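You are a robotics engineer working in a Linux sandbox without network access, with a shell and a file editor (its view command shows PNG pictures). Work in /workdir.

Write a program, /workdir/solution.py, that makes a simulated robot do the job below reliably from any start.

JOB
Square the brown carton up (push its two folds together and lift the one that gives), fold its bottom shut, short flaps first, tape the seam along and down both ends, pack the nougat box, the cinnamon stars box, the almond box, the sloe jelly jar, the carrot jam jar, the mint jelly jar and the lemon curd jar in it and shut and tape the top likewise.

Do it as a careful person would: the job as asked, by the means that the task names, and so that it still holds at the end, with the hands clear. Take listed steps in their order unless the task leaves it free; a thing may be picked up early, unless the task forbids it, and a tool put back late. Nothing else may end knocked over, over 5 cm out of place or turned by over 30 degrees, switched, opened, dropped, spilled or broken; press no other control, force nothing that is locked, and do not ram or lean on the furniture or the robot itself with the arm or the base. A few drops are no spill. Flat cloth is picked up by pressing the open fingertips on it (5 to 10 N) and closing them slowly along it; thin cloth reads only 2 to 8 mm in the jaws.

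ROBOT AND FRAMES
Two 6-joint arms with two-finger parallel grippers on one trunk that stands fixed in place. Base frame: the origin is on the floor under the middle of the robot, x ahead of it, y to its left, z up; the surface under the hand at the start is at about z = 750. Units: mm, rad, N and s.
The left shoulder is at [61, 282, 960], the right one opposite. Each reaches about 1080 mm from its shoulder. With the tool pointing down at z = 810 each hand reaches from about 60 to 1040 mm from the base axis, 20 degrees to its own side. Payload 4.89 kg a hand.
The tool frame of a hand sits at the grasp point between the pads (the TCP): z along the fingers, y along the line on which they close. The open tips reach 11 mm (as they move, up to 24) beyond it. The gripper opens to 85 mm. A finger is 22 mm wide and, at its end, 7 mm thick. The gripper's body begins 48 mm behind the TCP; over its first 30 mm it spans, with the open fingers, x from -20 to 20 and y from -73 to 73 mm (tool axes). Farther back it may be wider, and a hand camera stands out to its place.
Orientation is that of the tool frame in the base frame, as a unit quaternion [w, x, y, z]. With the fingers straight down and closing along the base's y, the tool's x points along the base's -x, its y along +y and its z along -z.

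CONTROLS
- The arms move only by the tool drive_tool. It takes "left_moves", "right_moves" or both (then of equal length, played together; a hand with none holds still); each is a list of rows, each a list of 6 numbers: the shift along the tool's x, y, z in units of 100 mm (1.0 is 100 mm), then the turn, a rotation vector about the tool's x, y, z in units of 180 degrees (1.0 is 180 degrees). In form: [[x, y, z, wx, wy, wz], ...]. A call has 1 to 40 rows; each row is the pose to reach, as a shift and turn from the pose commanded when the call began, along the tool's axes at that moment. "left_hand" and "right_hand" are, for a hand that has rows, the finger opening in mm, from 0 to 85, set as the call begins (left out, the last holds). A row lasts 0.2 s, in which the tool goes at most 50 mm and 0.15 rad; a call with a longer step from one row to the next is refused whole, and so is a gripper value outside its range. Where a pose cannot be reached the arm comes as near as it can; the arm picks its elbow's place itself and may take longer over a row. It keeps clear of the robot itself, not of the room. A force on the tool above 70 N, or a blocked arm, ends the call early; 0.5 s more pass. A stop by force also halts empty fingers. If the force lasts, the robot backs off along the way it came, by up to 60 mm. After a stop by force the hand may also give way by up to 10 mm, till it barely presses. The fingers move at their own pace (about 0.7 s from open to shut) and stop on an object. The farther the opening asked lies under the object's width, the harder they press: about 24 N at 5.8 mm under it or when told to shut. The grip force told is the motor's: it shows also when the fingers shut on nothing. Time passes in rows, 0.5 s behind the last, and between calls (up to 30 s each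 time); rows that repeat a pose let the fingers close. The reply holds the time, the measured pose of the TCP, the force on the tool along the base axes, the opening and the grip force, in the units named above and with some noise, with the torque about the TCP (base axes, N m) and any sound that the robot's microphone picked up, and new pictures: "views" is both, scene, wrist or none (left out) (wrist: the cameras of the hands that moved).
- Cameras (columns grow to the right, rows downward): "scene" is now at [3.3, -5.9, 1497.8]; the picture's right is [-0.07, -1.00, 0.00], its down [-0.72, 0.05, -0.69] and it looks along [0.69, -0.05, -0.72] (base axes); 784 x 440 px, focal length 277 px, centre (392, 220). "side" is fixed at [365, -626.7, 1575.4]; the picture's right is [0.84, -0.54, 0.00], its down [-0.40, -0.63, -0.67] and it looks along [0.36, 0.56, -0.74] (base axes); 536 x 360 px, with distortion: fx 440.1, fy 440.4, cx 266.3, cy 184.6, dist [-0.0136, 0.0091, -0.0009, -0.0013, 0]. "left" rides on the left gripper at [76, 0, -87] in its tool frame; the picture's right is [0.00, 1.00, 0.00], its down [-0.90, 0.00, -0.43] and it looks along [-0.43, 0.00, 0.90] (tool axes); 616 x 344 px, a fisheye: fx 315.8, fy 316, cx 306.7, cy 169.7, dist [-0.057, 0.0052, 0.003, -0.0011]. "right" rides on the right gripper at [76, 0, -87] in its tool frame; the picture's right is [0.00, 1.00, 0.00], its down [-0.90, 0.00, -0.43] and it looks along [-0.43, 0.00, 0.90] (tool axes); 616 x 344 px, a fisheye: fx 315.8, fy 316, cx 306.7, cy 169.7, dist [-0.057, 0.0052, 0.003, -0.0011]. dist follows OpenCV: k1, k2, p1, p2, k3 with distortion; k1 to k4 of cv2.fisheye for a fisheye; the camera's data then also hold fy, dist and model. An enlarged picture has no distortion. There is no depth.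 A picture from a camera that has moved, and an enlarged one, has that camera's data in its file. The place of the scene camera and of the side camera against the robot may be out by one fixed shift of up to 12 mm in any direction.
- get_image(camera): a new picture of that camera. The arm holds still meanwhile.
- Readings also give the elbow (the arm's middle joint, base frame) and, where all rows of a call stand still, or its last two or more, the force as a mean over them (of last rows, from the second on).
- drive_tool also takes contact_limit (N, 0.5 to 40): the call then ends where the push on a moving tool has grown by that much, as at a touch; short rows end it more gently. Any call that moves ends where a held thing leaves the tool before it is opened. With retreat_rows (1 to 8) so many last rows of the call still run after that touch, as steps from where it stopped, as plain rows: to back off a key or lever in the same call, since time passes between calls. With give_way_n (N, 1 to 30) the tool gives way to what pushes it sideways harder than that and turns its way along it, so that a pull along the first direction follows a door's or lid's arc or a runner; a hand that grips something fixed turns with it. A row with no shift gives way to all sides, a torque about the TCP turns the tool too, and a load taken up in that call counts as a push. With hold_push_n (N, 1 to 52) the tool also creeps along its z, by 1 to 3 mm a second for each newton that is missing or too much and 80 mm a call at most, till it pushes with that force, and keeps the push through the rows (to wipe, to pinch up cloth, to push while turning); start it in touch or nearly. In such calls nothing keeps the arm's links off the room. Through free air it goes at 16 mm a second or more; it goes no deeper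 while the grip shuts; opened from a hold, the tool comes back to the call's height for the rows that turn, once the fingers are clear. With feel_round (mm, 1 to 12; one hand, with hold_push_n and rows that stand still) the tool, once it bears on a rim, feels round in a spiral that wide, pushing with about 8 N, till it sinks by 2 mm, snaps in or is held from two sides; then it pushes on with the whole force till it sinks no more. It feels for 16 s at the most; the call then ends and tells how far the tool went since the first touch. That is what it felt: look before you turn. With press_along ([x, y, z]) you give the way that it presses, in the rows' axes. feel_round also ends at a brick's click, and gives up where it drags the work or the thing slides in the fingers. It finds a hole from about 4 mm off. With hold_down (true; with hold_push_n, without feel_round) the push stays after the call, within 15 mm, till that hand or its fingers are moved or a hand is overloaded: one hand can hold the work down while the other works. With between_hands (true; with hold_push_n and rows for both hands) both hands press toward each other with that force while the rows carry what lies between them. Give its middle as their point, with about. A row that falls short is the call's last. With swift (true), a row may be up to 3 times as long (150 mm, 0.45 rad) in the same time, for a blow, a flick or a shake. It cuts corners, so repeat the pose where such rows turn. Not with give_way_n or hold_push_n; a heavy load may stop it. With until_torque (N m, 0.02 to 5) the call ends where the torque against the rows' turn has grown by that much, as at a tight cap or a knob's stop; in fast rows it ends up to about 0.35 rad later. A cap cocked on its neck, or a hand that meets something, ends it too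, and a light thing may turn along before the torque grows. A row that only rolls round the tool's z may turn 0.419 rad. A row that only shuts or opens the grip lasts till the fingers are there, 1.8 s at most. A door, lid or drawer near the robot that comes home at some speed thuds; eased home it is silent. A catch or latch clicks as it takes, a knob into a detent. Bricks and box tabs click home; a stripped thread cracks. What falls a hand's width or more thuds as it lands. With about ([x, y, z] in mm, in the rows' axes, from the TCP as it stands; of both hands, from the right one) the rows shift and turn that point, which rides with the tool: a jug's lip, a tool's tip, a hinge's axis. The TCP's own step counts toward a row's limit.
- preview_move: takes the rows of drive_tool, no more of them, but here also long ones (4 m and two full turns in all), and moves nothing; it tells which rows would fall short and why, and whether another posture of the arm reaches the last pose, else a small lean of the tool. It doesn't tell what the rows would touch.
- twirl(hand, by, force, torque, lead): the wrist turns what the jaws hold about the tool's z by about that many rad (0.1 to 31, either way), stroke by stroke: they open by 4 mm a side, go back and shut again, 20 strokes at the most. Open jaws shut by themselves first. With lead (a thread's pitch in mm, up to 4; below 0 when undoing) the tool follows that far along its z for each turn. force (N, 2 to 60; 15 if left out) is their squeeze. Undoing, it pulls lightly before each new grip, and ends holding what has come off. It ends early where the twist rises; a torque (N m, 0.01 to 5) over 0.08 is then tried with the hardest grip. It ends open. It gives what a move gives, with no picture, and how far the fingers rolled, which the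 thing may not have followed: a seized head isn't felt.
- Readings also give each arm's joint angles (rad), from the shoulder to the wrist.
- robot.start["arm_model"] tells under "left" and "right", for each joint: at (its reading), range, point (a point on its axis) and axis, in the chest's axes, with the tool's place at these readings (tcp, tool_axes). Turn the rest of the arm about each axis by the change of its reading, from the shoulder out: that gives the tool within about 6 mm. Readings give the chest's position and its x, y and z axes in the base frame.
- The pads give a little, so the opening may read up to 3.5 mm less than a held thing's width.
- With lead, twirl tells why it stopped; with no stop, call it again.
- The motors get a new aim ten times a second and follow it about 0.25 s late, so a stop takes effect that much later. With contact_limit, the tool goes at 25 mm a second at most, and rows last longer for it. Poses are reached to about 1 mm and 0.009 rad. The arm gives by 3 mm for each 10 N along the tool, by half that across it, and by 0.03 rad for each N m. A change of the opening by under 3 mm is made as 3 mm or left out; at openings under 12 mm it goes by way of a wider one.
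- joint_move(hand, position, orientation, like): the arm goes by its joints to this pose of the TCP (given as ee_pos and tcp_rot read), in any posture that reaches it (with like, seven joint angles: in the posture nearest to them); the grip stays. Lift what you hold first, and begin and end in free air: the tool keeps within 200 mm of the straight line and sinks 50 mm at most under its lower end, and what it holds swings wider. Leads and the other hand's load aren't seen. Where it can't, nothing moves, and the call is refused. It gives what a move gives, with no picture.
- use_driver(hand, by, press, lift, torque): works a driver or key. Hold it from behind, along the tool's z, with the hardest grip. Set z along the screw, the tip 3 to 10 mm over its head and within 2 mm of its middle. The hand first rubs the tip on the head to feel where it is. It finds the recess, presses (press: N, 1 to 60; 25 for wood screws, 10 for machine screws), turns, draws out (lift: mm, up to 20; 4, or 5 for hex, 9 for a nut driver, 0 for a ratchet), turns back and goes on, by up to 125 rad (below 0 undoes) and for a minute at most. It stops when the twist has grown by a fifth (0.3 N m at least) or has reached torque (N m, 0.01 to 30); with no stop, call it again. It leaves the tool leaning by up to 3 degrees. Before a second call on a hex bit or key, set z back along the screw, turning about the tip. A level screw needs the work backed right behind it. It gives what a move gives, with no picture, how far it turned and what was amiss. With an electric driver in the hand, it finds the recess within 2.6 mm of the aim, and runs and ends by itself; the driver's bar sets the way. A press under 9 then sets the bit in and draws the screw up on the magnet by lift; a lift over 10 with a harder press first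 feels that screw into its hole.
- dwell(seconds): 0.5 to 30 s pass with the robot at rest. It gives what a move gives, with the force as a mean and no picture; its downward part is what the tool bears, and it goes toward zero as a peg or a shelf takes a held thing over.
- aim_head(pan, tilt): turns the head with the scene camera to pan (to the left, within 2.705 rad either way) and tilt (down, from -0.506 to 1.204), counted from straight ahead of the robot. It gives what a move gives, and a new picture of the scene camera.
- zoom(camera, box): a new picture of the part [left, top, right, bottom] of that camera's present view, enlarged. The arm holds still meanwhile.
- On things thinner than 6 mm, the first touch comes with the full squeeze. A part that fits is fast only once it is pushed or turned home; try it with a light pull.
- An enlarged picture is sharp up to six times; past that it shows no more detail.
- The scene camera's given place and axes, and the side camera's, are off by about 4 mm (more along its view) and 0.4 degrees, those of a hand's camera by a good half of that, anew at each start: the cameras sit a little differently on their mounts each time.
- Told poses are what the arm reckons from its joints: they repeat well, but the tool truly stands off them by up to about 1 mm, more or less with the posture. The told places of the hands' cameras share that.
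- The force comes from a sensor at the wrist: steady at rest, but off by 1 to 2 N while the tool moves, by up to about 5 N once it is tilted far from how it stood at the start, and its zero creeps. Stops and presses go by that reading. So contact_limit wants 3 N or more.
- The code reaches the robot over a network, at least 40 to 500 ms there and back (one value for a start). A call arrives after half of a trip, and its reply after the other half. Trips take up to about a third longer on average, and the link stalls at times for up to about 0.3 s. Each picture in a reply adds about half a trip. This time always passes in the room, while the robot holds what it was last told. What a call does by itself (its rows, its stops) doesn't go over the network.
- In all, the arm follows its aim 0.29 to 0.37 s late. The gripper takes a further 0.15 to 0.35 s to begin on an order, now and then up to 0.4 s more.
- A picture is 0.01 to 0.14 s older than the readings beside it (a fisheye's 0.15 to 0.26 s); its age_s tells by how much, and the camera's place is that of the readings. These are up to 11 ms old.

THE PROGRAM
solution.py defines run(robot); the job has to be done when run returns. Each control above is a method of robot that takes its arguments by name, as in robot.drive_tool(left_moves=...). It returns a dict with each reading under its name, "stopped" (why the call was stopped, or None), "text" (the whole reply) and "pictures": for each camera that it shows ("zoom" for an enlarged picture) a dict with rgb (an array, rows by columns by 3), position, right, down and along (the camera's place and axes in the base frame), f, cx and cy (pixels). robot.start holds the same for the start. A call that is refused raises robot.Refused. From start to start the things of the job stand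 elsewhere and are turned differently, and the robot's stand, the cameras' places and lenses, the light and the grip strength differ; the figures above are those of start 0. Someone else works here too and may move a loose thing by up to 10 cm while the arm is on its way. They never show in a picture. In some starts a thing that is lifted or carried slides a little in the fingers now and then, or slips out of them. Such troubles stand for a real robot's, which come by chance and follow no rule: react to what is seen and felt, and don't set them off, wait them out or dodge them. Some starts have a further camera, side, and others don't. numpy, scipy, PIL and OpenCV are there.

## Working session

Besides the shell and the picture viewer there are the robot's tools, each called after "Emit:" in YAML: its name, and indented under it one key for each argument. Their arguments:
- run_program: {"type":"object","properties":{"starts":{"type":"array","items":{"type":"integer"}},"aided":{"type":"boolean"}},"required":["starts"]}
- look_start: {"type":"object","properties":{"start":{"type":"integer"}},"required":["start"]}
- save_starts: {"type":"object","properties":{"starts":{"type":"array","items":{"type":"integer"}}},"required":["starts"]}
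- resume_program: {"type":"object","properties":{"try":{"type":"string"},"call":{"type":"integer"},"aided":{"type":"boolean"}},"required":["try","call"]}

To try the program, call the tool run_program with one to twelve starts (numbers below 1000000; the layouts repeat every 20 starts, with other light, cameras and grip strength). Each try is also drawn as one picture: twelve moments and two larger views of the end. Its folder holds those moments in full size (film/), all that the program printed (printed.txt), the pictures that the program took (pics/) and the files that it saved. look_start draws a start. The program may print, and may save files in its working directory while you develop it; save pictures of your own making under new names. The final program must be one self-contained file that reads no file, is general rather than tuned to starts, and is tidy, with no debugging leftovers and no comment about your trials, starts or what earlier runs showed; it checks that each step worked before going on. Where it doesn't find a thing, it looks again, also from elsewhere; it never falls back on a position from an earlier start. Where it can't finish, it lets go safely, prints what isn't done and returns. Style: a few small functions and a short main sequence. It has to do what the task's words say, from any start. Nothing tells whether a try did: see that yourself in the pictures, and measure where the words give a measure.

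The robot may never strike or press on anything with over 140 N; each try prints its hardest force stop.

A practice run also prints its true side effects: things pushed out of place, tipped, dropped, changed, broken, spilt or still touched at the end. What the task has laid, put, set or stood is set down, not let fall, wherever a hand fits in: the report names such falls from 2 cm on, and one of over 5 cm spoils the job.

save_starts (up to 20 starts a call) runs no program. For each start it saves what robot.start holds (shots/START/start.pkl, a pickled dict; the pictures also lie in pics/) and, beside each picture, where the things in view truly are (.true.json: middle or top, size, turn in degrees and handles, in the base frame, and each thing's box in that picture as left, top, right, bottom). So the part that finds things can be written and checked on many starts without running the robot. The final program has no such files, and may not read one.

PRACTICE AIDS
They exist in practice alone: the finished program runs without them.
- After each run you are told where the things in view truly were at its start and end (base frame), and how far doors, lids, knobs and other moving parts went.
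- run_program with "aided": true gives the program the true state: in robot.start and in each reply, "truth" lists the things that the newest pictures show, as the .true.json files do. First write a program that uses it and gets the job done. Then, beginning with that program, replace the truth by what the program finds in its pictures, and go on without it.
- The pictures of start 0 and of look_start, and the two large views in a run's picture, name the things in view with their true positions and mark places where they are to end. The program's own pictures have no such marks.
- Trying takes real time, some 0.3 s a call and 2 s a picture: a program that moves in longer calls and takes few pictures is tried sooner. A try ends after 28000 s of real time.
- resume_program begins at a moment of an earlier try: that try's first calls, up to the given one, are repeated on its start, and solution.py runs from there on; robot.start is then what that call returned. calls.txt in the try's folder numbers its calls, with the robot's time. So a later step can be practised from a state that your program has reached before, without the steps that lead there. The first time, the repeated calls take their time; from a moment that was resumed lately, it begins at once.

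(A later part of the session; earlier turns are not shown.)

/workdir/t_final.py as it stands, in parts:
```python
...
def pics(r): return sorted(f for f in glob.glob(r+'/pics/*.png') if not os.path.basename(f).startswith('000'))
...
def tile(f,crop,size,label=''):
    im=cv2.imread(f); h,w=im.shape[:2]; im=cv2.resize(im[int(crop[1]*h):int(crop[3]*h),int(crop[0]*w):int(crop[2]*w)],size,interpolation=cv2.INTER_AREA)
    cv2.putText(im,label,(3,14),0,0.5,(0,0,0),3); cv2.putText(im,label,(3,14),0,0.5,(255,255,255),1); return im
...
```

View /workdir/v/m.png

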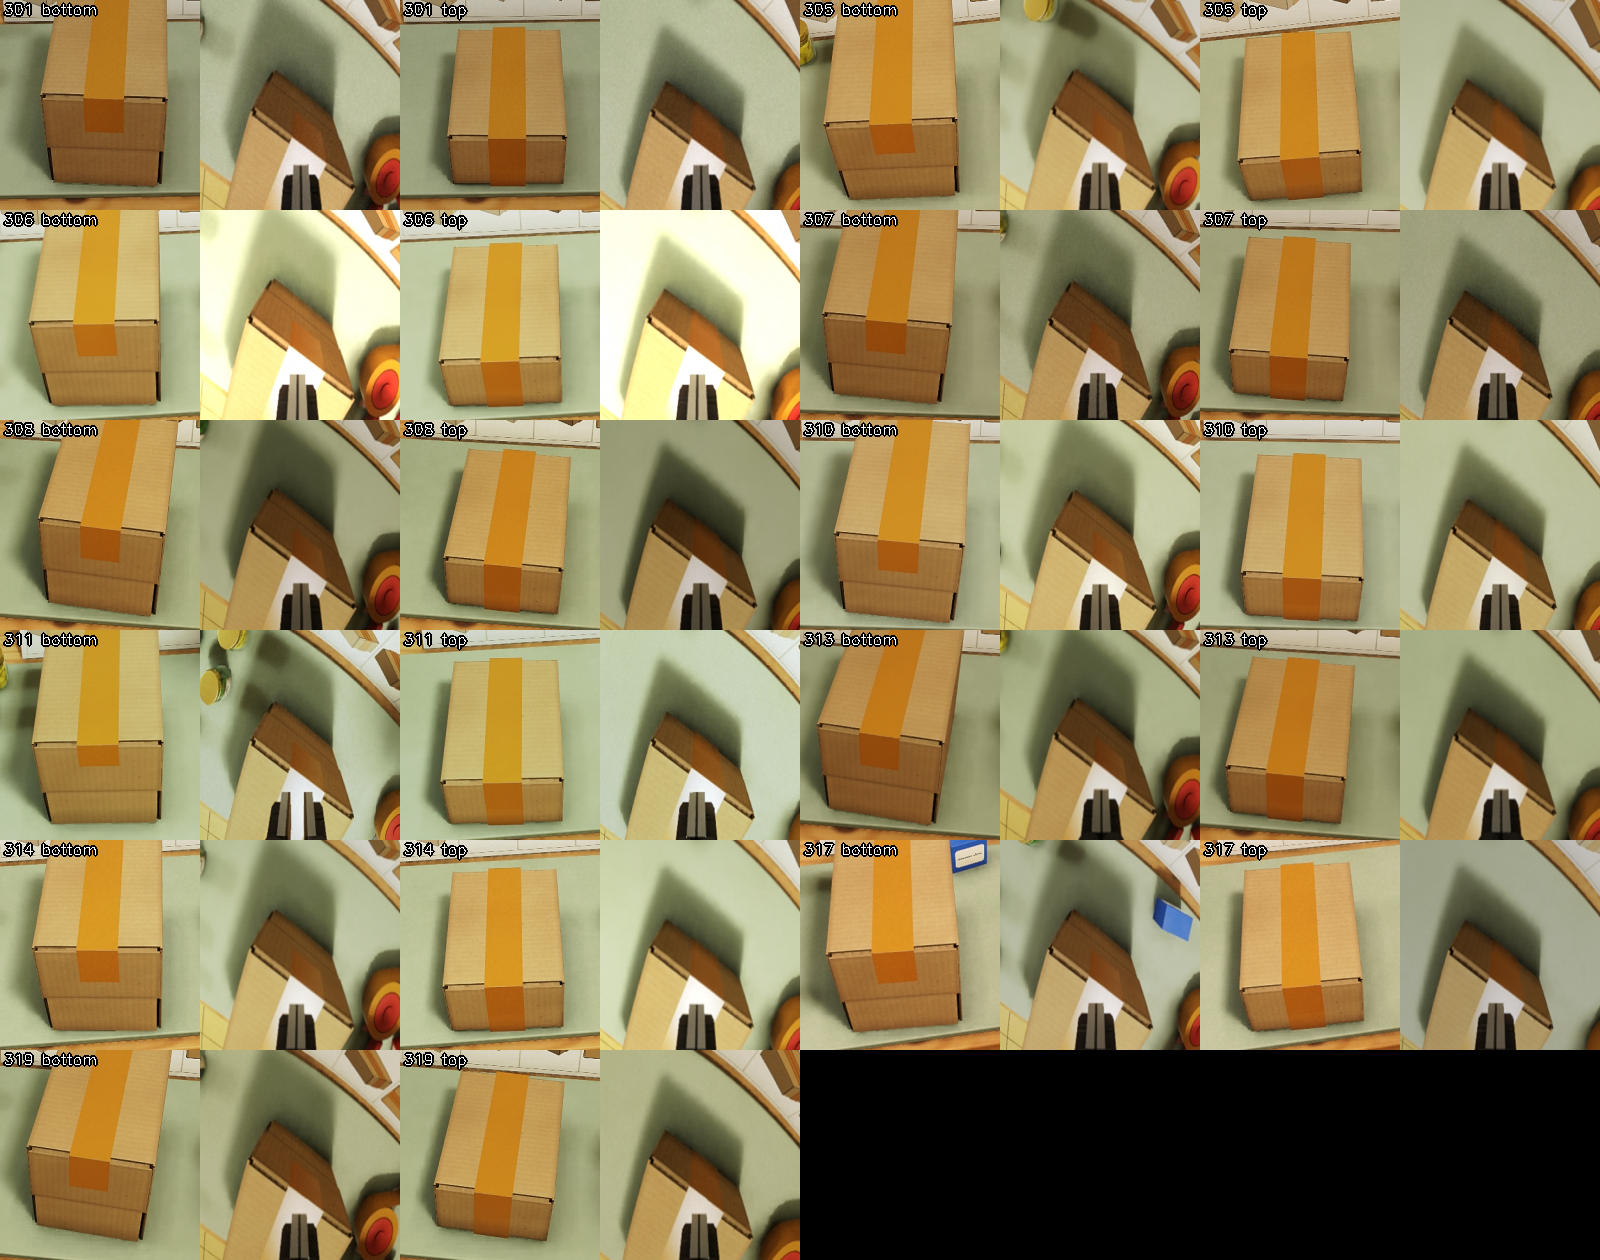

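```bash
cd /workdir && ls runs/049_start306/pics/*.png | xargs -n1 basename | sed 's/.png//' | awk -F_ '($1>70&&$1<160)||$1>280' | paste -s; ls runs/049_start305/pics/*.png | xargs -n1 basename | sed 's/.png//' | awk -F_ '$1>235' | paste -s; python3 - <<'E'
from t_final import *
def last_zoom_before_gap(r,lo,hi): return [p for p in pics(r) if lo<=int(os.path.basename(p)[:3])<=hi and 'zoom' in p]
a='runs/049_start306'; b='runs/049_start305'
T=[tile(last_zoom_before_gap(a,95,112)[1],(.25,0,.75,1),(380,380),'306 bottom first')]
T+=[tile(f'{a}/pics/{n}_left.png',(.35,.2,.7,.8),(380,380),f'306 {n}') for n in (314,324,362)]
T+=[tile(last_zoom_before_gap(a,305,313)[-1],(.25,0,.75,1),(380,380),'306 top first')]
T+=[tile(last_zoom_before_gap(b,262,280)[1],(.25,0,.75,1),(380,380),'305 top first')]
cv2.imwrite('v/m.png',np.vstack([np.hstack(T[:3]),np.hstack(T[3:])]))
E
```

```text
071_right	072_zoom	102_zoom	103_zoom	109_zoom	110_zoom	113_right	121_right	122_zoom	148_zoom	149_zoom	152_left	154_zoom	284_right	285_zoom	309_zoom	310_zoom	314_left	320_zoom	321_zoom	324_left	328_right	335_right	336_zoom	358_zoom	359_zoom	362_left
239_right	245_right	246_zoom	269_zoom	270_zoom	275_zoom	276_zoom	279_right	286_right	287_zoom	311_zoom	312_zoom	315_left
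```

View /workdir/v/m.png

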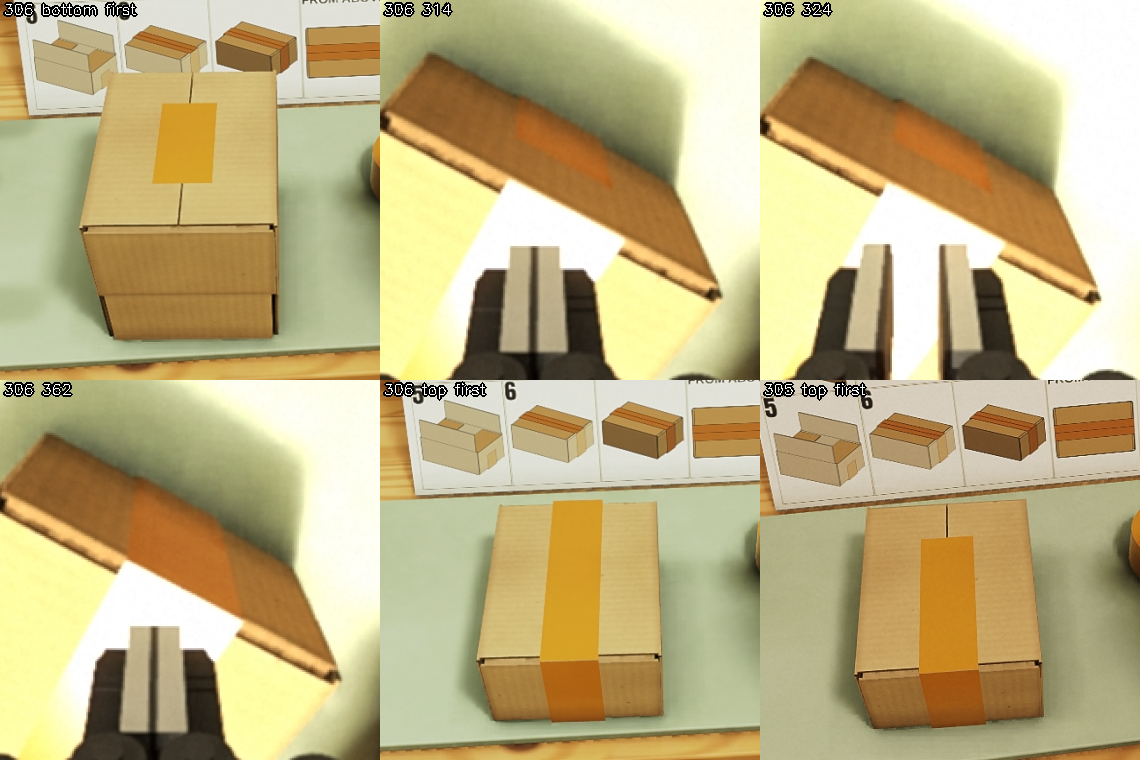

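```bash
cd /workdir && ls && wc -l solution.py && python3 -m py_compile solution.py && echo compiled && diff <(cat old8/final.py) solution.py | head -120; free -m
```

```text
__pycache__
clr.py
data.py
depth.py
depth2.py
dev
fake.py
fake2.py
gaps.py
geo.py
mk.sh
mont.py
n
off.py
old
old2
old3
old4
old5
old6
old7
old8
packopt.py
pics
pr.py
runs
shots
solution.py
start0
t1.py
t10.py
t11.py
t2.py
t3.py
t4.py
t5.py
t6.py
t7.py
t8.py
t9.py
t_al.py
t_al2.py
t_al3.py
t_al4.py
t_both.sh
t_far.py
t_final.py
t_gun.py
t_lie.py
t_lie2.py
t_lie3.py
t_lie4.py
t_lie5.py
t_mem.py
t_mv.py
t_s1.py
t_s2.py
t_s3.py
t_show.py
t_sq.py
t_survey.py
t_way.py
t_why.py
tf.py
tf2.py
tv.py
v
1105 solution.py
compiled
230c230
<         """How plainly an edge runs through each point along its way; blur in mm."""
---
>         """How plainly an edge runs through each point along its way; blur in pixels."""
233,234c233
<         sigma = max(0.5, blur * self.camera['f'] / norm(points.reshape(-1, 3)[0] - self.eye))
<         edges = self.read(cv2.GaussianBlur(self.edges, (0, 0), sigma), pixels)
---
>         edges = self.read(cv2.GaussianBlur(self.edges, (0, 0), max(0.5, blur)), pixels)
269,271c268,270
<         panels = shape(tries)
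<         points, ways = dots(panels)
<         shown = view.shows(points[0], panels[0])
---
>         panels = shape(tries[:1])
>         outline = dots(panels)[0][0]
>         shown = view.shows(outline, panels[0])
274c273,276
<         scores = view.agreement(points[:, shown], ways[:, shown], blur).mean(axis=1)
---
>         per_mm = view.camera['f'] / norm(outline[shown][0] - view.eye)
>         batches = (dots(shape(batch)) for batch in np.array_split(tries, len(tries) // 1500 + 1))
>         scores = np.concatenate([view.agreement(points[:, shown], ways[:, shown], blur * per_mm).mean(axis=1)
>                                  for points, ways in batches])
377,382c379,384
< def find_thing(view, model, spots):
<     """Like fit_thing, for a thing that is wholly in the picture, on whichever of the spots has its colours best."""
<     def guess(spots, headings):
<         guesses = np.c_[np.repeat(spots, len(headings), axis=0), np.tile(headings, len(spots))]
<         shares = [view.coloured(placed(guesses, points[None]), colour).mean(axis=(1, 2)) for points, colour in model.patches]
<         return guesses, np.array(shares) * view.frames(placed(guesses, np.array(model.outlines)[:, ::4])).all(axis=(1, 2))
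---
> def colour_shares(view, model, spots, heading):
>     """How much of each patch has its colour if the thing is on each of the spots; nothing if it would jut out of the picture."""
>     guesses = np.c_[spots, [heading] * len(spots)]
>     shares = [view.coloured(placed(guesses, points[None]), colour).mean(axis=(1, 2)) for points, colour in model.patches]
>     return np.array(shares) * view.frames(placed(guesses, np.array(model.outlines)[:, ::4])).all(axis=(1, 2))
> 
383a386,387
> def find_thing(view, model, spots):
>     """Like fit_thing, for a thing on whichever of the spots has its colours best."""
385c389
<         spots = spots[guess(spots, [0])[1][0] > 0.4 * model.share]
---
>         spots = spots[colour_shares(view, model, spots, 0)[0] > 0.4 * model.share]
387,388c391
<         guesses, shares = guess(spots, model.headings)
<         shares = shares.min(axis=0)
---
>         shares = np.array([colour_shares(view, model, spots, heading).min(axis=0) for heading in model.headings]).T
390c393,394
<             top, margin = fit_thing(view, model, guesses[shares > (model.share + 0.2) * shares.max()])
---
>             spot, heading = np.nonzero(shares > (model.share + 0.2) * shares.max())
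>             top, margin = fit_thing(view, model, np.c_[spots[spot], np.array(model.headings)[heading]])
392c396
<             if guess(foot[None, :3, 3], [yaw_of(foot)])[1].mean() > 0.7 * model.share:
---
>             if colour_shares(view, model, foot[None, :3, 3], yaw_of(foot)).mean() > 0.7 * model.share:
               total        used        free      shared  buff/cache   available
Mem:            3984         316        3709          13         165        3668
Swap:              0           0           0
```

```bash
cd /workdir && sed -n 1,560p solution.py
```

```text
"""Two arms set a flat carton up, tape its bottom, pack it, and shut and tape its top."""
import re
from collections import namedtuple
from contextlib import suppress
from functools import partial
from itertools import chain, product

import cv2
import numpy as np
from scipy.optimize import linear_sum_assignment
from scipy.spatial.transform import Rotation

HANDS = ('left', 'right')
SIDE = {'left': 1, 'right': -1}
BOARD = 762
BOXES = ('nougat box', 'cinnamon stars box', 'almond box')
JARS = ('sloe jelly jar', 'carrot jam jar', 'mint jelly jar', 'lemon curd jar')
GUN = 'tape gun'
HEIGHT = {**dict.fromkeys(BOXES, 60), **dict.fromkeys(JARS, 64), GUN: 53}


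class Failed(Exception):
    """A step did not work."""


def require(condition, trouble):
    if not condition:
        raise Failed(trouble)


# ---------------------------------------------------------------- poses (4 x 4, mm and degrees)

inv, norm = np.linalg.inv, np.linalg.norm


def shift(x=0.0, y=0.0, z=0.0):
    pose = np.eye(4)
    pose[:3, 3] = x, y, z
    return pose


def turn(axis, degrees):
    pose = np.eye(4)
    pose[:3, :3] = Rotation.from_euler(axis, degrees, degrees=True).as_matrix()
    return pose


def sin(degrees):
    return np.sin(np.radians(degrees))


def cos(degrees):
    return np.cos(np.radians(degrees))


def yaw_of(pose):
    return np.degrees(np.arctan2(pose[1, 0], pose[0, 0]))


def is_lying(pose):
    return pose[2, 2] < 0.5


def apart(a, b):
    return norm((a - b)[:3, 3])


def rotvec(a, b):
    return Rotation.from_matrix(a[:3, :3].T @ b[:3, :3]).as_rotvec()


def blend(a, b, part):
    pose = a.copy()
    pose[:3, 3] += part * (b - a)[:3, 3]
    pose[:3, :3] = a[:3, :3] @ Rotation.from_rotvec(part * rotvec(a, b)).as_matrix()
    return pose


def tip(opening=0):
    """From the fingertips back to the TCP."""
    return shift(z=13 * (opening / 85) ** 2 - 24)


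DOWN = turn('y', 180)
PARKED = {hand: shift(540, 20 + 340 * side, 1130) @ turn('z', -60 * side) @ DOWN for hand, side in SIDE.items()}


def unwound(start, end):
    """The way from one downward pose to another on which the wrist does not wind up."""
    a, b = (yaw_of(pose @ DOWN) for pose in (start, end))
    return [shift(*(start + end)[:3, 3] / 2) @ turn('z', (a + b) / 2) @ DOWN] * int(abs(a - b) > 150) + [end]


# ---------------------------------------------------------------- the two arms

class Arms:
    def __init__(self, robot):
        self.robot, self.reply = robot, robot.start
        self.aim = {hand: self.pose(hand) for hand in HANDS}
        self.carrying = set()
        self.heard = ''

    def pose(self, hand):
        pose = shift(*self.reply[hand + '_ee_pos'])
        pose[:3, :3] = Rotation.from_quat(np.roll(self.reply[hand + '_tcp_rot'], -1)).as_matrix()
        return pose

    def force(self, hand):
        return np.array(self.reply[hand + '_ft_force'])

    def width(self, hand):
        return self.reply[hand + '_gripper_width']

    def moved(self, hand, x=0.0, y=0.0, z=0.0):
        return shift(x, y, z) @ self.aim[hand]

    def move(self, left=None, right=None, grip=None, step=48, **options):
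        """Take the hands through their poses side by side; true if a touch ended the move."""
        goals = {hand: np.reshape(poses, (-1, 4, 4)) for hand, poses in zip(HANDS, (left, right)) if poses is not None}
        rows = {hand: [self.aim[hand]] for hand in goals}
        for k in range(max(map(len, goals.values()))):
            legs = {hand: (rows[hand][-1], poses[min(k, len(poses) - 1)]) for hand, poses in goals.items()}
            count = int(max(max(apart(a, b) / step, norm(rotvec(a, b)) / 0.145) for a, b in legs.values())) + 1
            for hand, (a, b) in legs.items():
                rows[hand] += [blend(a, b, (i + 1) / count) for i in range(count)]
        options.update({hand + '_hand': float(opening) for hand, opening in (grip or {}).items()})
        return any(self.drive({hand: poses[first:first + 40] for hand, poses in rows.items()}, options)
                   for first in range(1, len(rows[hand]), 40))

    def drive(self, rows, options):
        moves = {hand + '_moves': [[*map(float, (inv(self.aim[hand]) @ pose)[:3, 3] / 100),
                                    *map(float, rotvec(self.aim[hand], pose) / np.pi)] for pose in poses]
                 for hand, poses in rows.items()}
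        self.reply = self.robot.drive_tool(**moves, **options)
        text, stopped = self.reply['text'], self.reply['stopped'] or ''
        self.heard += ' '.join(re.findall('heard: .*', text))
        touched = 'as much as was asked' in stopped
        short = 'out of reach' in text and max(apart(self.pose(hand), poses[-1]) for hand, poses in rows.items())
        for hand, poses in rows.items():
            self.aim[hand] = poses[-1].copy()
            if touched:
                self.aim[hand][:3, 3] = self.pose(hand)[:3, 3]
        if short > 3 or stopped and not touched:
            self.aim = {hand: self.pose(hand) for hand in HANDS}
        parted = re.search(r'row (\d+) \((\w+) hand\): the held thing left', stopped)
        if parted and parted[2] not in self.carrying:      # fingertips that only pressed on something came off it
            return self.move(**{hand: poses[int(parted[1]) - 1:] for hand, poses in rows.items()}, **options)
        if parted:
            self.carrying.remove(parted[2])
        require(touched or not stopped, stopped)
        require(touched or short < 15, 'a pose was out of reach')
        return touched

    def grip(self, **openings):
        self.move(**{hand: [self.aim[hand]] * 3 for hand in openings}, grip=openings)

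    def settle(self, *hands):
        """Let hands that are in free air come to rest, and go on from where they truly are."""
        self.reply = self.robot.dwell(seconds=0.5)
        for hand in hands:
            self.aim[hand] = shift(*(self.pose(hand) - self.aim[hand])[:3, 3]) @ self.aim[hand]

    def park(self, *hands):
        """Go straight up clear of the work, then aside, out of the scene camera's view."""
        ways = {hand: [self.moved(hand, z=max(0, 1020 - self.aim[hand][2, 3])), *unwound(self.aim[hand], PARKED[hand])]
                for hand in hands if apart(self.aim[hand], PARKED[hand]) > 5}
        if ways:
            self.move(**ways)

    def close_in(self, hand, near, grasp):
        """Go the last bit to a grasp by feel, in case something is in the way."""
        self.move(**{hand: [near, grasp]}, contact_limit=6)
        require(apart(self.pose(hand), grasp) < 4, 'the fingers met something on their way')

    def press_down(self, hand, newtons):
        """Go down till the hand bears on the work with about that force."""
        for _ in range(4):
            missing = newtons - self.force(hand)[2]
            if abs(missing) < 0.2 * newtons:
                return
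            self.move(**{hand: [self.moved(hand, z=-np.clip(0.35 * missing, -5, 5))] * 2})
        require(self.force(hand)[2] > newtons / 2, 'the hand found nothing to press on')


# ---------------------------------------------------------------- pictures

class View:
    """A picture with its camera, and the direction and strength of its edges."""

    def __init__(self, picture, correction=np.eye(4)):
        self.camera = picture
        self.eye = (correction @ [*picture['position'], 1])[:3]
        self.axes = np.array([picture[axis] for axis in ('right', 'down', 'along')]) @ correction[:3, :3].T
        self.logs = np.log(cv2.GaussianBlur(picture['rgb'].astype(np.float32), (0, 0), 0.9) + 12)
        bright = self.logs.mean(axis=2, keepdims=True)
        channels = np.dstack([bright, 1.5 * (self.logs - bright)])
        slope = cv2.Sobel(channels, -1, 1, 0) / 8 + 1j * cv2.Sobel(channels, -1, 0, 1) / 8
        doubled = (slope ** 2).sum(axis=2)
        nearby = cv2.dilate(np.abs(doubled), np.ones((5, 5)))
        doubled /= nearby + 0.04 * np.sqrt(nearby) + 1e-9
        self.edges = np.dstack([doubled.real, doubled.imag]).astype(np.float32)
        self.fisheye = picture.get('model') == 'fisheye'

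    def pixels(self, points):
        """Where points are in the picture, as column + 1j * row."""
        camera = self.camera
        x, y, z = np.moveaxis((points - self.eye) @ self.axes.T, -1, 0)
        scale = 1 / np.maximum(z, 1)
        if self.fisheye:
            off_axis = np.hypot(x, y) + 1e-9
            angle = np.arctan2(off_axis, z).clip(max=1.5)
            scale = angle * np.polyval([*camera['dist'][::-1], 1], angle ** 2) / off_axis
        return camera['cx'] + camera['f'] * x * scale + 1j * (camera['cy'] + camera.get('fy', camera['f']) * y * scale)

    def read(self, image, pixels):
        rows = np.pad(pixels.ravel(), (0, -pixels.size % 1024)).reshape(-1, 1024)
        values = cv2.remap(image, rows.real.astype(np.float32), rows.imag.astype(np.float32), cv2.INTER_LINEAR)
        return values.reshape(-1, image.shape[2])[:pixels.size].reshape(*pixels.shape, -1)

    def tint(self, points):
        """How much redder (real part) and bluer (imaginary part) than green the points look."""
        return self.read(self.logs, self.pixels(points)) @ [1, -1 - 1j, 1j]

    def coloured(self, points, colour):
        hue, leeway, palest, deepest = colour
        tint = self.tint(points) * np.exp(-1j * np.radians(hue))
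        return (abs(np.angle(tint, deg=True)) < leeway) & (abs(tint) > palest) & (abs(tint) < deepest)

    def agreement(self, points, ways, blur):
        """How plainly an edge runs through each point along its way; blur in pixels."""
        pixels = self.pixels(points)
        way = (self.pixels(points + ways) - pixels) ** 2
        edges = self.read(cv2.GaussianBlur(self.edges, (0, 0), max(0.5, blur)), pixels)
        return -(edges[..., 0] * way.real + edges[..., 1] * way.imag) / (np.abs(way) + 1e-12)

    def frames(self, points):
        pixels, (height, width) = self.pixels(points), self.edges.shape[:2]
        return (abs(pixels.real / width - 0.5) < 0.49) & (abs(pixels.imag / height - 0.5) < 0.49)

    def shows(self, points, panels):
        """Which points are in the picture and behind none of the panels."""
        u, v = panels[:, 1] - panels[:, 0], panels[:, -1] - panels[:, 0]
        to_panel = np.linalg.pinv(np.stack([u, v, np.cross(u, v)], axis=1))
        start, sight = (points - panels[:, :1]) @ to_panel, (self.eye - points) @ to_panel
        part = -start[..., 2] / (sight[..., 2] + 1e-15)
        hit = (start + part[..., None] * sight)[..., :2]
        hidden = ((part > 0.006) & (np.abs(hit - 0.5).max(axis=-1) < 0.5)).any(axis=0)
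        return ~hidden & self.frames(points)


def dots(panels):
    """Points along the borders of panels, and the border's direction at each."""
    sides = np.roll(panels, -1, axis=-2) - panels
    count = 32 // panels.shape[-2]
    points = panels[..., None, :] + sides[..., None, :] * (np.arange(count)[:, None] + 0.5) / count
    ways = np.broadcast_to(sides[..., None, :] / 50, points.shape)
    return points.reshape(len(panels), -1, 3), ways.reshape(len(panels), -1, 3)


def fit(view, shape, guesses, spread, blur=5):
    """The values near the guesses for which shape's outline lies best on the picture's edges, and how well."""
    random = np.random.default_rng(0)
    best, spread = np.atleast_2d(guesses).astype(float), np.array(spread, float)
    for stage in range(10):
        tries = best[np.arange(len(best) + 400) % len(best)]
        mixed = (tries - random.permutation(tries)) * 0.7 * (stage * spread > 0)
        tries[len(best):] += (mixed + spread * random.uniform(-1, 1, tries.shape))[len(best):]
        panels = shape(tries[:1])
        outline = dots(panels)[0][0]
        shown = view.shows(outline, panels[0])
        if shown.mean() < 0.3:
            return best[0], 0
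        per_mm = view.camera['f'] / norm(outline[shown][0] - view.eye)
        batches = (dots(shape(batch)) for batch in np.array_split(tries, len(tries) // 1500 + 1))
        scores = np.concatenate([view.agreement(points[:, shown], ways[:, shown], blur * per_mm).mean(axis=1)
                                 for points, ways in batches])
        best, spread, blur = tries[np.argsort(-scores)[:20]], spread * 0.65, blur * 0.78
    return best[0], scores.max()


def placed(values, local):
    """local moved and turned by each row of values: x, y, z and yaw come first there."""
    x, y, z, yaw = values.T[:4, :, None, None]
    ground = (local[..., 0] + 1j * local[..., 1]) * np.exp(1j * np.radians(yaw)) + x + 1j * y
    return np.stack([ground.real, ground.imag, local[..., 2] + z + 0 * ground.real], axis=-1)


def ring(radius):
    angles = np.arange(16) * 22.5
    return 1.01 * radius * np.c_[cos(angles), sin(angles), 0 * angles]


def oblong(length, width):
    corners = np.array([(-1, -1, 0), (1, -1, 0), (1, 1, 0), (-1, 1, 0), (-1, -1, 0)]) * [length / 2, width / 2, 0]
    return np.concatenate([np.linspace(a, b, 4, endpoint=False) for a, b in zip(corners, corners[1:])])


def saddle(radius, start, end):
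    """The upper half of a cylinder that lies along y."""
    angles = np.linspace(-90, 90, 8)
    arc = radius * np.c_[sin(angles), 0 * angles, cos(angles)]
    return np.r_[arc + [0, start, 0], arc[::-1] + [0, end, 0]]


def carton_panels(values, posture):
    """Walls and flaps. values: x, y, z under the middle, yaw, the walls' angle, and how far the right,
    far, left and near upper flaps are folded. posture: 'lying', 'bottom up' or 'upright'."""
    short = 72.5 * np.exp(1j * np.radians(values[:, 4:5]))
    start = np.array([-105, 105, 105, -105]) + np.array([-1, -1, 1, 1]) * short
    end = np.roll(start, -1, axis=1)
    out = -1j * (end - start) / abs(end - start)
    a, b, hinge = start + 2.8 * out, end + 2.8 * out, np.array([48, 44, 48, 44]) + 0 * out.real
    ground, up = [np.stack([a, b, b, a], -1)], [np.stack([-hinge, -hinge, hinge, hinge], -1)]
    a, b = a + 2j * out, b - 2j * out
    for sign, fold in ((1, values[:, 5:9]), (-1, 0))[:1 if posture == 'upright' else 2]:
        reach, rim = -75.5 * sin(fold) * out, hinge + 2 * abs(sin(fold))
        ground.append(np.stack([a, b, b + reach, a + reach], -1))
        up.append(sign * np.stack([rim, rim] + [rim + 75.5 * cos(fold)] * 2, -1))
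    ground, up = np.hstack(ground), np.hstack(up)
    if posture == 'lying':
        return placed(values, np.stack([-up, -ground.real, ground.imag + short.imag[..., None] + 3], -1))
    return placed(values, np.stack([ground.real, ground.imag, up + (50 if posture == 'upright' else 121.5)], -1))


def grid(middle, radius, step):
    steps = np.arange(-radius, radius + 1, step)
    x, y = (a.ravel() for a in np.meshgrid(steps, steps))
    return (np.c_[x, y, 0 * x] + middle)[np.hypot(x, y) <= radius]


# Colours: hue, its leeway, least and most depth.
RED, BLUE, WHITE, GOLD = (-12, 16, 0.6, 3), (127, 30, 0.3, 3), (-65, 30, 0, 0.4), (-75, 11, 0.7, 1.3)
CARD = (-67, 14, 0.25, 0.95)
FILLINGS = dict(zip(JARS, ((10, 50, 0.1, 0.6), (-55, 11, 0.8, 3), (-125, 25, 0.45, 3), (-88, 9, 0.7, 3))))
PAPERS = dict(zip(BOXES, (RED, BLUE, WHITE)))
# A thing seen from above: outlines, coloured patches, the pose of its top, the headings to try,
# how well the colours have to fit, and how well the outlines in the scene camera and in a hand's.
Model = namedtuple('Model', 'outlines patches top headings share scores')


def standing(name):
    up = np.array([0, 0, HEIGHT[name]])
    if name == GUN:
        handle = up + [-125, -26.3, -10]
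        return Model([ring(55) + up, ring(38) + up, oblong(132, 21) + handle],
                     [(np.r_[ring(28) + up, oblong(100, 6) + handle], RED)], shift(*up), range(0, 360, 3), 0.7, (0.25, 0.32))
    if name in JARS:
        return Model([ring(22.3) + up], [(ring(15.6) + up, GOLD)], shift(*up), [0], 0.7, (0.27, 0.28))
    return Model([oblong(62, 34) + up], [(np.r_[oblong(48, 26), oblong(22, 12)] + up, PAPERS[name])], shift(*up),
                 range(0, 180, 6), 0.7, (0.35, 0.42) if PAPERS[name] is WHITE else (0.28, 0.32))


def lying(name):
    if name in JARS:
        return Model([saddle(22.5, -43, -32) + [0, 0, 25], saddle(21.5, -19, 18) + [0, 0, 25]],
                     [(oblong(26, 22) + [0, 0, 42], FILLINGS[name]), (oblong(26, 4) + [0, -37, 44], GOLD)],
                     shift(0, -43, 25) @ turn('x', 90), range(0, 360, 12), 0.3, (0.25, 0.25))
    return Model([oblong(62, 60) + [0, 0, 34], oblong(50, 33) + [0, 0, 34]],
                 [(np.r_[oblong(48, 5) + [0, 23, 34], oblong(48, 5) + [0, -23, 34]], PAPERS[name])],
                 shift(0, -30, 17) @ turn('x', 90), range(0, 180, 12), 0.7, (0.3, 0.28))


def fit_thing(view, model, guesses, depth=0):
    """The pose of a thing's top, and by how much its outlines fit better than they have to."""
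    shape = partial(placed, local=np.array(model.outlines))
    values, score = fit(view, shape, guesses, [3, 3, depth, 4 * (len(model.headings) > 1)], 2.5)
    return shift(*values[:3]) @ turn('z', values[3]) @ model.top, score - model.scores[view.fisheye]


def refit_thing(view, name, top, within=12, depth=0):
    """A thing close to where it was seen before, or None; its colour may be lost in a glare."""
    model = lying(name) if is_lying(top) else standing(name)
    foot = top @ inv(model.top)
    spots = np.r_[foot[None, :3, 3], grid(foot[:3, 3], within, 3)]
    seen, margin = fit_thing(view, model, np.c_[spots, [yaw_of(foot)] * len(spots)], depth)
    return seen if margin > 0 and apart(seen, top) < within + depth + 4 else None


def colour_shares(view, model, spots, heading):
    """How much of each patch has its colour if the thing is on each of the spots; nothing if it would jut out of the picture."""
    guesses = np.c_[spots, [heading] * len(spots)]
    shares = [view.coloured(placed(guesses, points[None]), colour).mean(axis=(1, 2)) for points, colour in model.patches]
    return np.array(shares) * view.frames(placed(guesses, np.array(model.outlines)[:, ::4])).all(axis=(1, 2))


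def find_thing(view, model, spots):
    """Like fit_thing, for a thing on whichever of the spots has its colours best."""
    if len(spots):
        spots = spots[colour_shares(view, model, spots, 0)[0] > 0.4 * model.share]
    if len(spots):
        shares = np.array([colour_shares(view, model, spots, heading).min(axis=0) for heading in model.headings]).T
        if shares.max() > model.share:
            spot, heading = np.nonzero(shares > (model.share + 0.2) * shares.max())
            top, margin = fit_thing(view, model, np.c_[spots[spot], np.array(model.headings)[heading]])
            foot = top @ inv(model.top)
            if colour_shares(view, model, foot[None, :3, 3], yaw_of(foot)).mean() > 0.7 * model.share:
                return top, margin
    return None, -1


def name_jars(view, lids):
    """Tell the jars apart by what shows through the glass."""
    glass = np.array([(-24 * cos(a), 24 * sin(a), z) for a in range(-70, 71, 10) for z in range(-56, -21, 4)])
    shares = [[view.coloured(lid[:3, 3] + glass, FILLINGS[name]).mean() for lid in lids] for name in JARS]
    return {name: lids[k] for name, k in zip(JARS, linear_sum_assignment(np.sqrt(shares), maximize=True)[1])}


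def fit_carton(view, posture, guess, within, turns):
    """The values of carton_panels near a guess, and how well they fit."""
    shape = partial(carton_panels, posture=posture)
    guesses = np.array([(*spot, guess[3] + a, *guess[4:]) for spot in grid(guess[:3], within, 10) for a in turns])
    brown = view.coloured(shape(guesses).mean(axis=2), CARD).mean(axis=1)
    values, _ = fit(view, shape, np.r_[[guess], guesses[np.argsort(-brown)[:3000]]], [7, 7, 0, 4, 8, 0, 0, 0, 0])
    return fit(view, shape, values, [2, 2, 0, 1, 1.5] + [3 * (posture != 'lying')] * 4, 2)


def camera_error(view, seen, true):
    """The turn and shift of a camera by which its lines of sight to two seen points meet the true ones."""
    twist = turn('z', np.angle(complex(*(true[1] - true[0])[:2]) / complex(*(seen[1] - seen[0])[:2]), deg=True))
    eye, *seen = (twist[:3, :3] @ point for point in (view.eye, *seen))
    across = [np.eye(3) - np.outer(point - eye, point - eye) / norm(point - eye) ** 2 for point in seen]
    return shift(*np.linalg.solve(sum(across), sum(a @ (t - s) for a, t, s in zip(across, true, seen)))) @ twist


# ---------------------------------------------------------------- finding things

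# How far the right, far, left and near upper flaps stand folded.
OPEN, SPREAD, CREASED, SHUT = (0, 0, 0, 0), (-35, 0, -35, 0), (45, 88, 50, 88), (90, 90, 90, 90)
# States of the carton: posture, the walls' angle, flaps.
FLAT, TUBE, STANDING = ('lying', 2, OPEN), ('lying', 35, OPEN), ('bottom up', 90, OPEN)


class Eyes:
    """The cameras, and where they last saw the carton and the loose things."""

    def __init__(self, arms):
        self.arms, self.robot = arms, arms.robot
        self.head = View(self.robot.start['pictures']['scene'])
        self.correction, self.offset = np.eye(4), {hand: np.zeros(3) for hand in HANDS}
        self.carton, self.state, self.angle = shift(600, 0, BOARD), FLAT, 0
        self.things, self.borrowed, self.home, self.spots = {}, {}, None, []

    def scene(self, half=190):
        """An enlarged picture round the carton, that many mm up and down from it."""
        middle, (height, width) = self.carton[:3, 3] + [0, 0, 90], self.head.edges.shape[:2]
        centre = self.head.pixels(middle)
        corner = half * self.head.camera['f'] / norm(middle - self.head.eye) * (width / height + 1j)
        box = [int(np.clip(part, 0, most)) for pixel in (centre - corner, centre + corner)
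               for part, most in ((pixel.real, width), (pixel.imag, height))]
        return View(self.robot.zoom(camera='scene', box=box)['pictures']['zoom'], self.correction)

    def hand(self, hand):
        self.arms.settle(hand)
        picture = self.robot.get_image(camera=hand)['pictures'][hand]
        return View(picture, shift(*self.arms.pose(hand)[:3, :3] @ self.offset[hand]))

    def top(self):
        """The middle of the face that is to be shut, x along its seam."""
        return self.carton @ shift(z=100 if self.state[0] == 'upright' else 171)

    def flaps(self, *folds):
        return [(self.state[0], 90, fold) for fold in folds]

    def find_carton(self, *states, least=0.22):
        """Find the carton; true if it is in the first of the states, and not in one of the others."""
        for half, within, turns, enough in ((190, 60, range(-14, 15, 7), 0.24), (330, 240, range(-42, 43, 7), least)):
            view, place = self.scene(half), (*self.carton[:3, 3], yaw_of(self.carton))
            fits = [fit_carton(view, posture, (*place, angle, *folds), within, turns) for posture, angle, folds in states]
            best = np.argmax([score + 0.02 * (k == 0) for k, (_, score) in enumerate(fits)])
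            values, score = fits[best]
            if score > enough:
                self.carton, self.state, self.angle = shift(*values[:3]) @ turn('z', values[3]), states[best], values[4]
                return best == 0
        raise Failed('the carton was not found')

    def in_carton(self, points):
        inside = (abs((points - self.carton[:3, 3]) @ self.carton[:3, :2]) < [105, 72]).all(axis=-1)
        return inside & (self.state[0] == 'upright')

    def free_spots(self, name, view):
        """Where in this view a thing could be. Only a hand's camera looks into the carton or on the table round the board."""
        middle = self.home[:3, 3] + [10, -44.5, 0]
        spots = grid(middle, 560, 4)
        spots = spots[(abs(spots[:, 0] - middle[0]) < 220) & (self.in_carton(spots) == self.in_carton(view.eye))]
        if view.fisheye:
            spots = spots[norm((spots - view.eye)[:, :2], axis=1) < min(240, view.eye[2] - BOARD)]
            spots[:, 2] += 8 * self.in_carton(spots) - 12 * (abs(spots - middle)[:, :2] > [195, 435]).any(axis=1)
        for other in self.things.keys() - {name}:
            spots = spots[norm(spots[:, :2] - self.things[other][:2, 3], axis=1) > 50]
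        values = np.array([(*self.carton[:3, 3], yaw_of(self.carton), self.angle, *self.state[2])])
        return spots[view.shows(spots + [0, 0, 55], carton_panels(values, self.state[0])[0])]

    def seek(self, name, view):
        """Find a thing in this view; failing that, in the views of a sweep."""
        for view in chain([view], self.sweep()):
            may_lie = view.fisheye and name in self.things.keys() - {GUN}
            models = [standing(name), lying(name)] if may_lie else [standing(name)]
            spots = self.free_spots(name, view)
            found, margin = max((find_thing(view, model, spots) for model in models), key=lambda result: result[1])
            if margin > 0:
                self.things[name] = found
                return
        raise Failed(f'the {name} was not found')

    def sweep(self):
        self.arms.park(*HANDS)
        yield self.scene(330)
        for x, y in ((-20, 300), (130, 300), (130, 160), (-20, 160), (-170, 160), (-170, 300)):
            self.arms.move(*(shift(self.home[0, 3] + x, self.home[1, 3] - 44 + y * SIDE[hand], 1020) @ DOWN for hand in HANDS))
            yield from map(self.hand, HANDS)
        self.arms.park('right')
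        self.arms.move(shift(*self.carton[:2, 3], 1020) @ turn('y', 25) @ DOWN @ shift(-76))
        yield self.hand('left')

    def confirm(self, name, hand):
        """Look at a thing from close by; true if it still is where it was seen."""
        view = self.hand(hand)
        seen = refit_thing(view, name, self.things[name])
        if seen is None:
            self.seek(name, view)
        else:
            self.things[name] = seen
        return seen is not None


def survey(arms, eyes):
    """Find the flat carton and all the loose things."""
    arms.park(*HANDS)
    eyes.find_carton(FLAT, least=0.16)
    view, eyes.things, eyes.home = eyes.scene(330), {}, eyes.carton
    for name in (GUN, *JARS, *BOXES):
        eyes.seek(name, view)
    eyes.things.update(name_jars(view, [eyes.things[name] for name in JARS]))
    eyes.spots = [eyes.things[name][:2, 3] for name in (*BOXES, *JARS)]


def calibrate(arms, eyes):
    """Each hand looks at a round thing from opposite sides, which shows where its camera and the thing truly are.
    The scene camera is then set by those two things."""
    survey(arms, eyes)
    names = {'left': min(JARS, key=lambda name: apart(eyes.things[name], shift(450, 450, BOARD))), 'right': GUN}
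    before, looks = [eyes.things[name] for name in names.values()], {hand: [] for hand in HANDS}
    for heading in (-90, 90):
        over = [shift(*top[:3, 3]) @ turn('z', heading * SIDE[hand]) @ DOWN @ shift(z=-110) for hand, top in zip(HANDS, before)]
        ways = [[shift(z=60) @ pose, pose] if heading < 0 else unwound(arms.aim[hand], pose) for hand, pose in zip(HANDS, over)]
        arms.move(*ways, grip={'left': 65, 'right': 65})
        for hand, top in zip(HANDS, before):
            seen = refit_thing(eyes.hand(hand), names[hand], top, 27, 7)
            require(seen is not None, f'the {names[hand]} has been moved')
            looks[hand].append((seen[:3, 3], arms.pose(hand)[:3, :3]))
    arms.park(*HANDS)
    view = eyes.scene(330)
    after = [refit_thing(view, name, eyes.things[name]) for name in names.values()]
    require(all(a is not None and apart(a, b) < 3 for a, b in zip(after, before)), 'a thing has been moved')
    true = [np.r_[(looks[hand][0][0] + looks[hand][1][0])[:2] / 2, top[2, 3]] for hand, top in zip(HANDS, before)]
    for hand, place in zip(HANDS, true):
        eyes.offset[hand] = np.mean([(place - seen) @ axes for seen, axes in looks[hand]], axis=0)
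    eyes.correction = camera_error(view, [top[:3, 3] for top in after], true)
```

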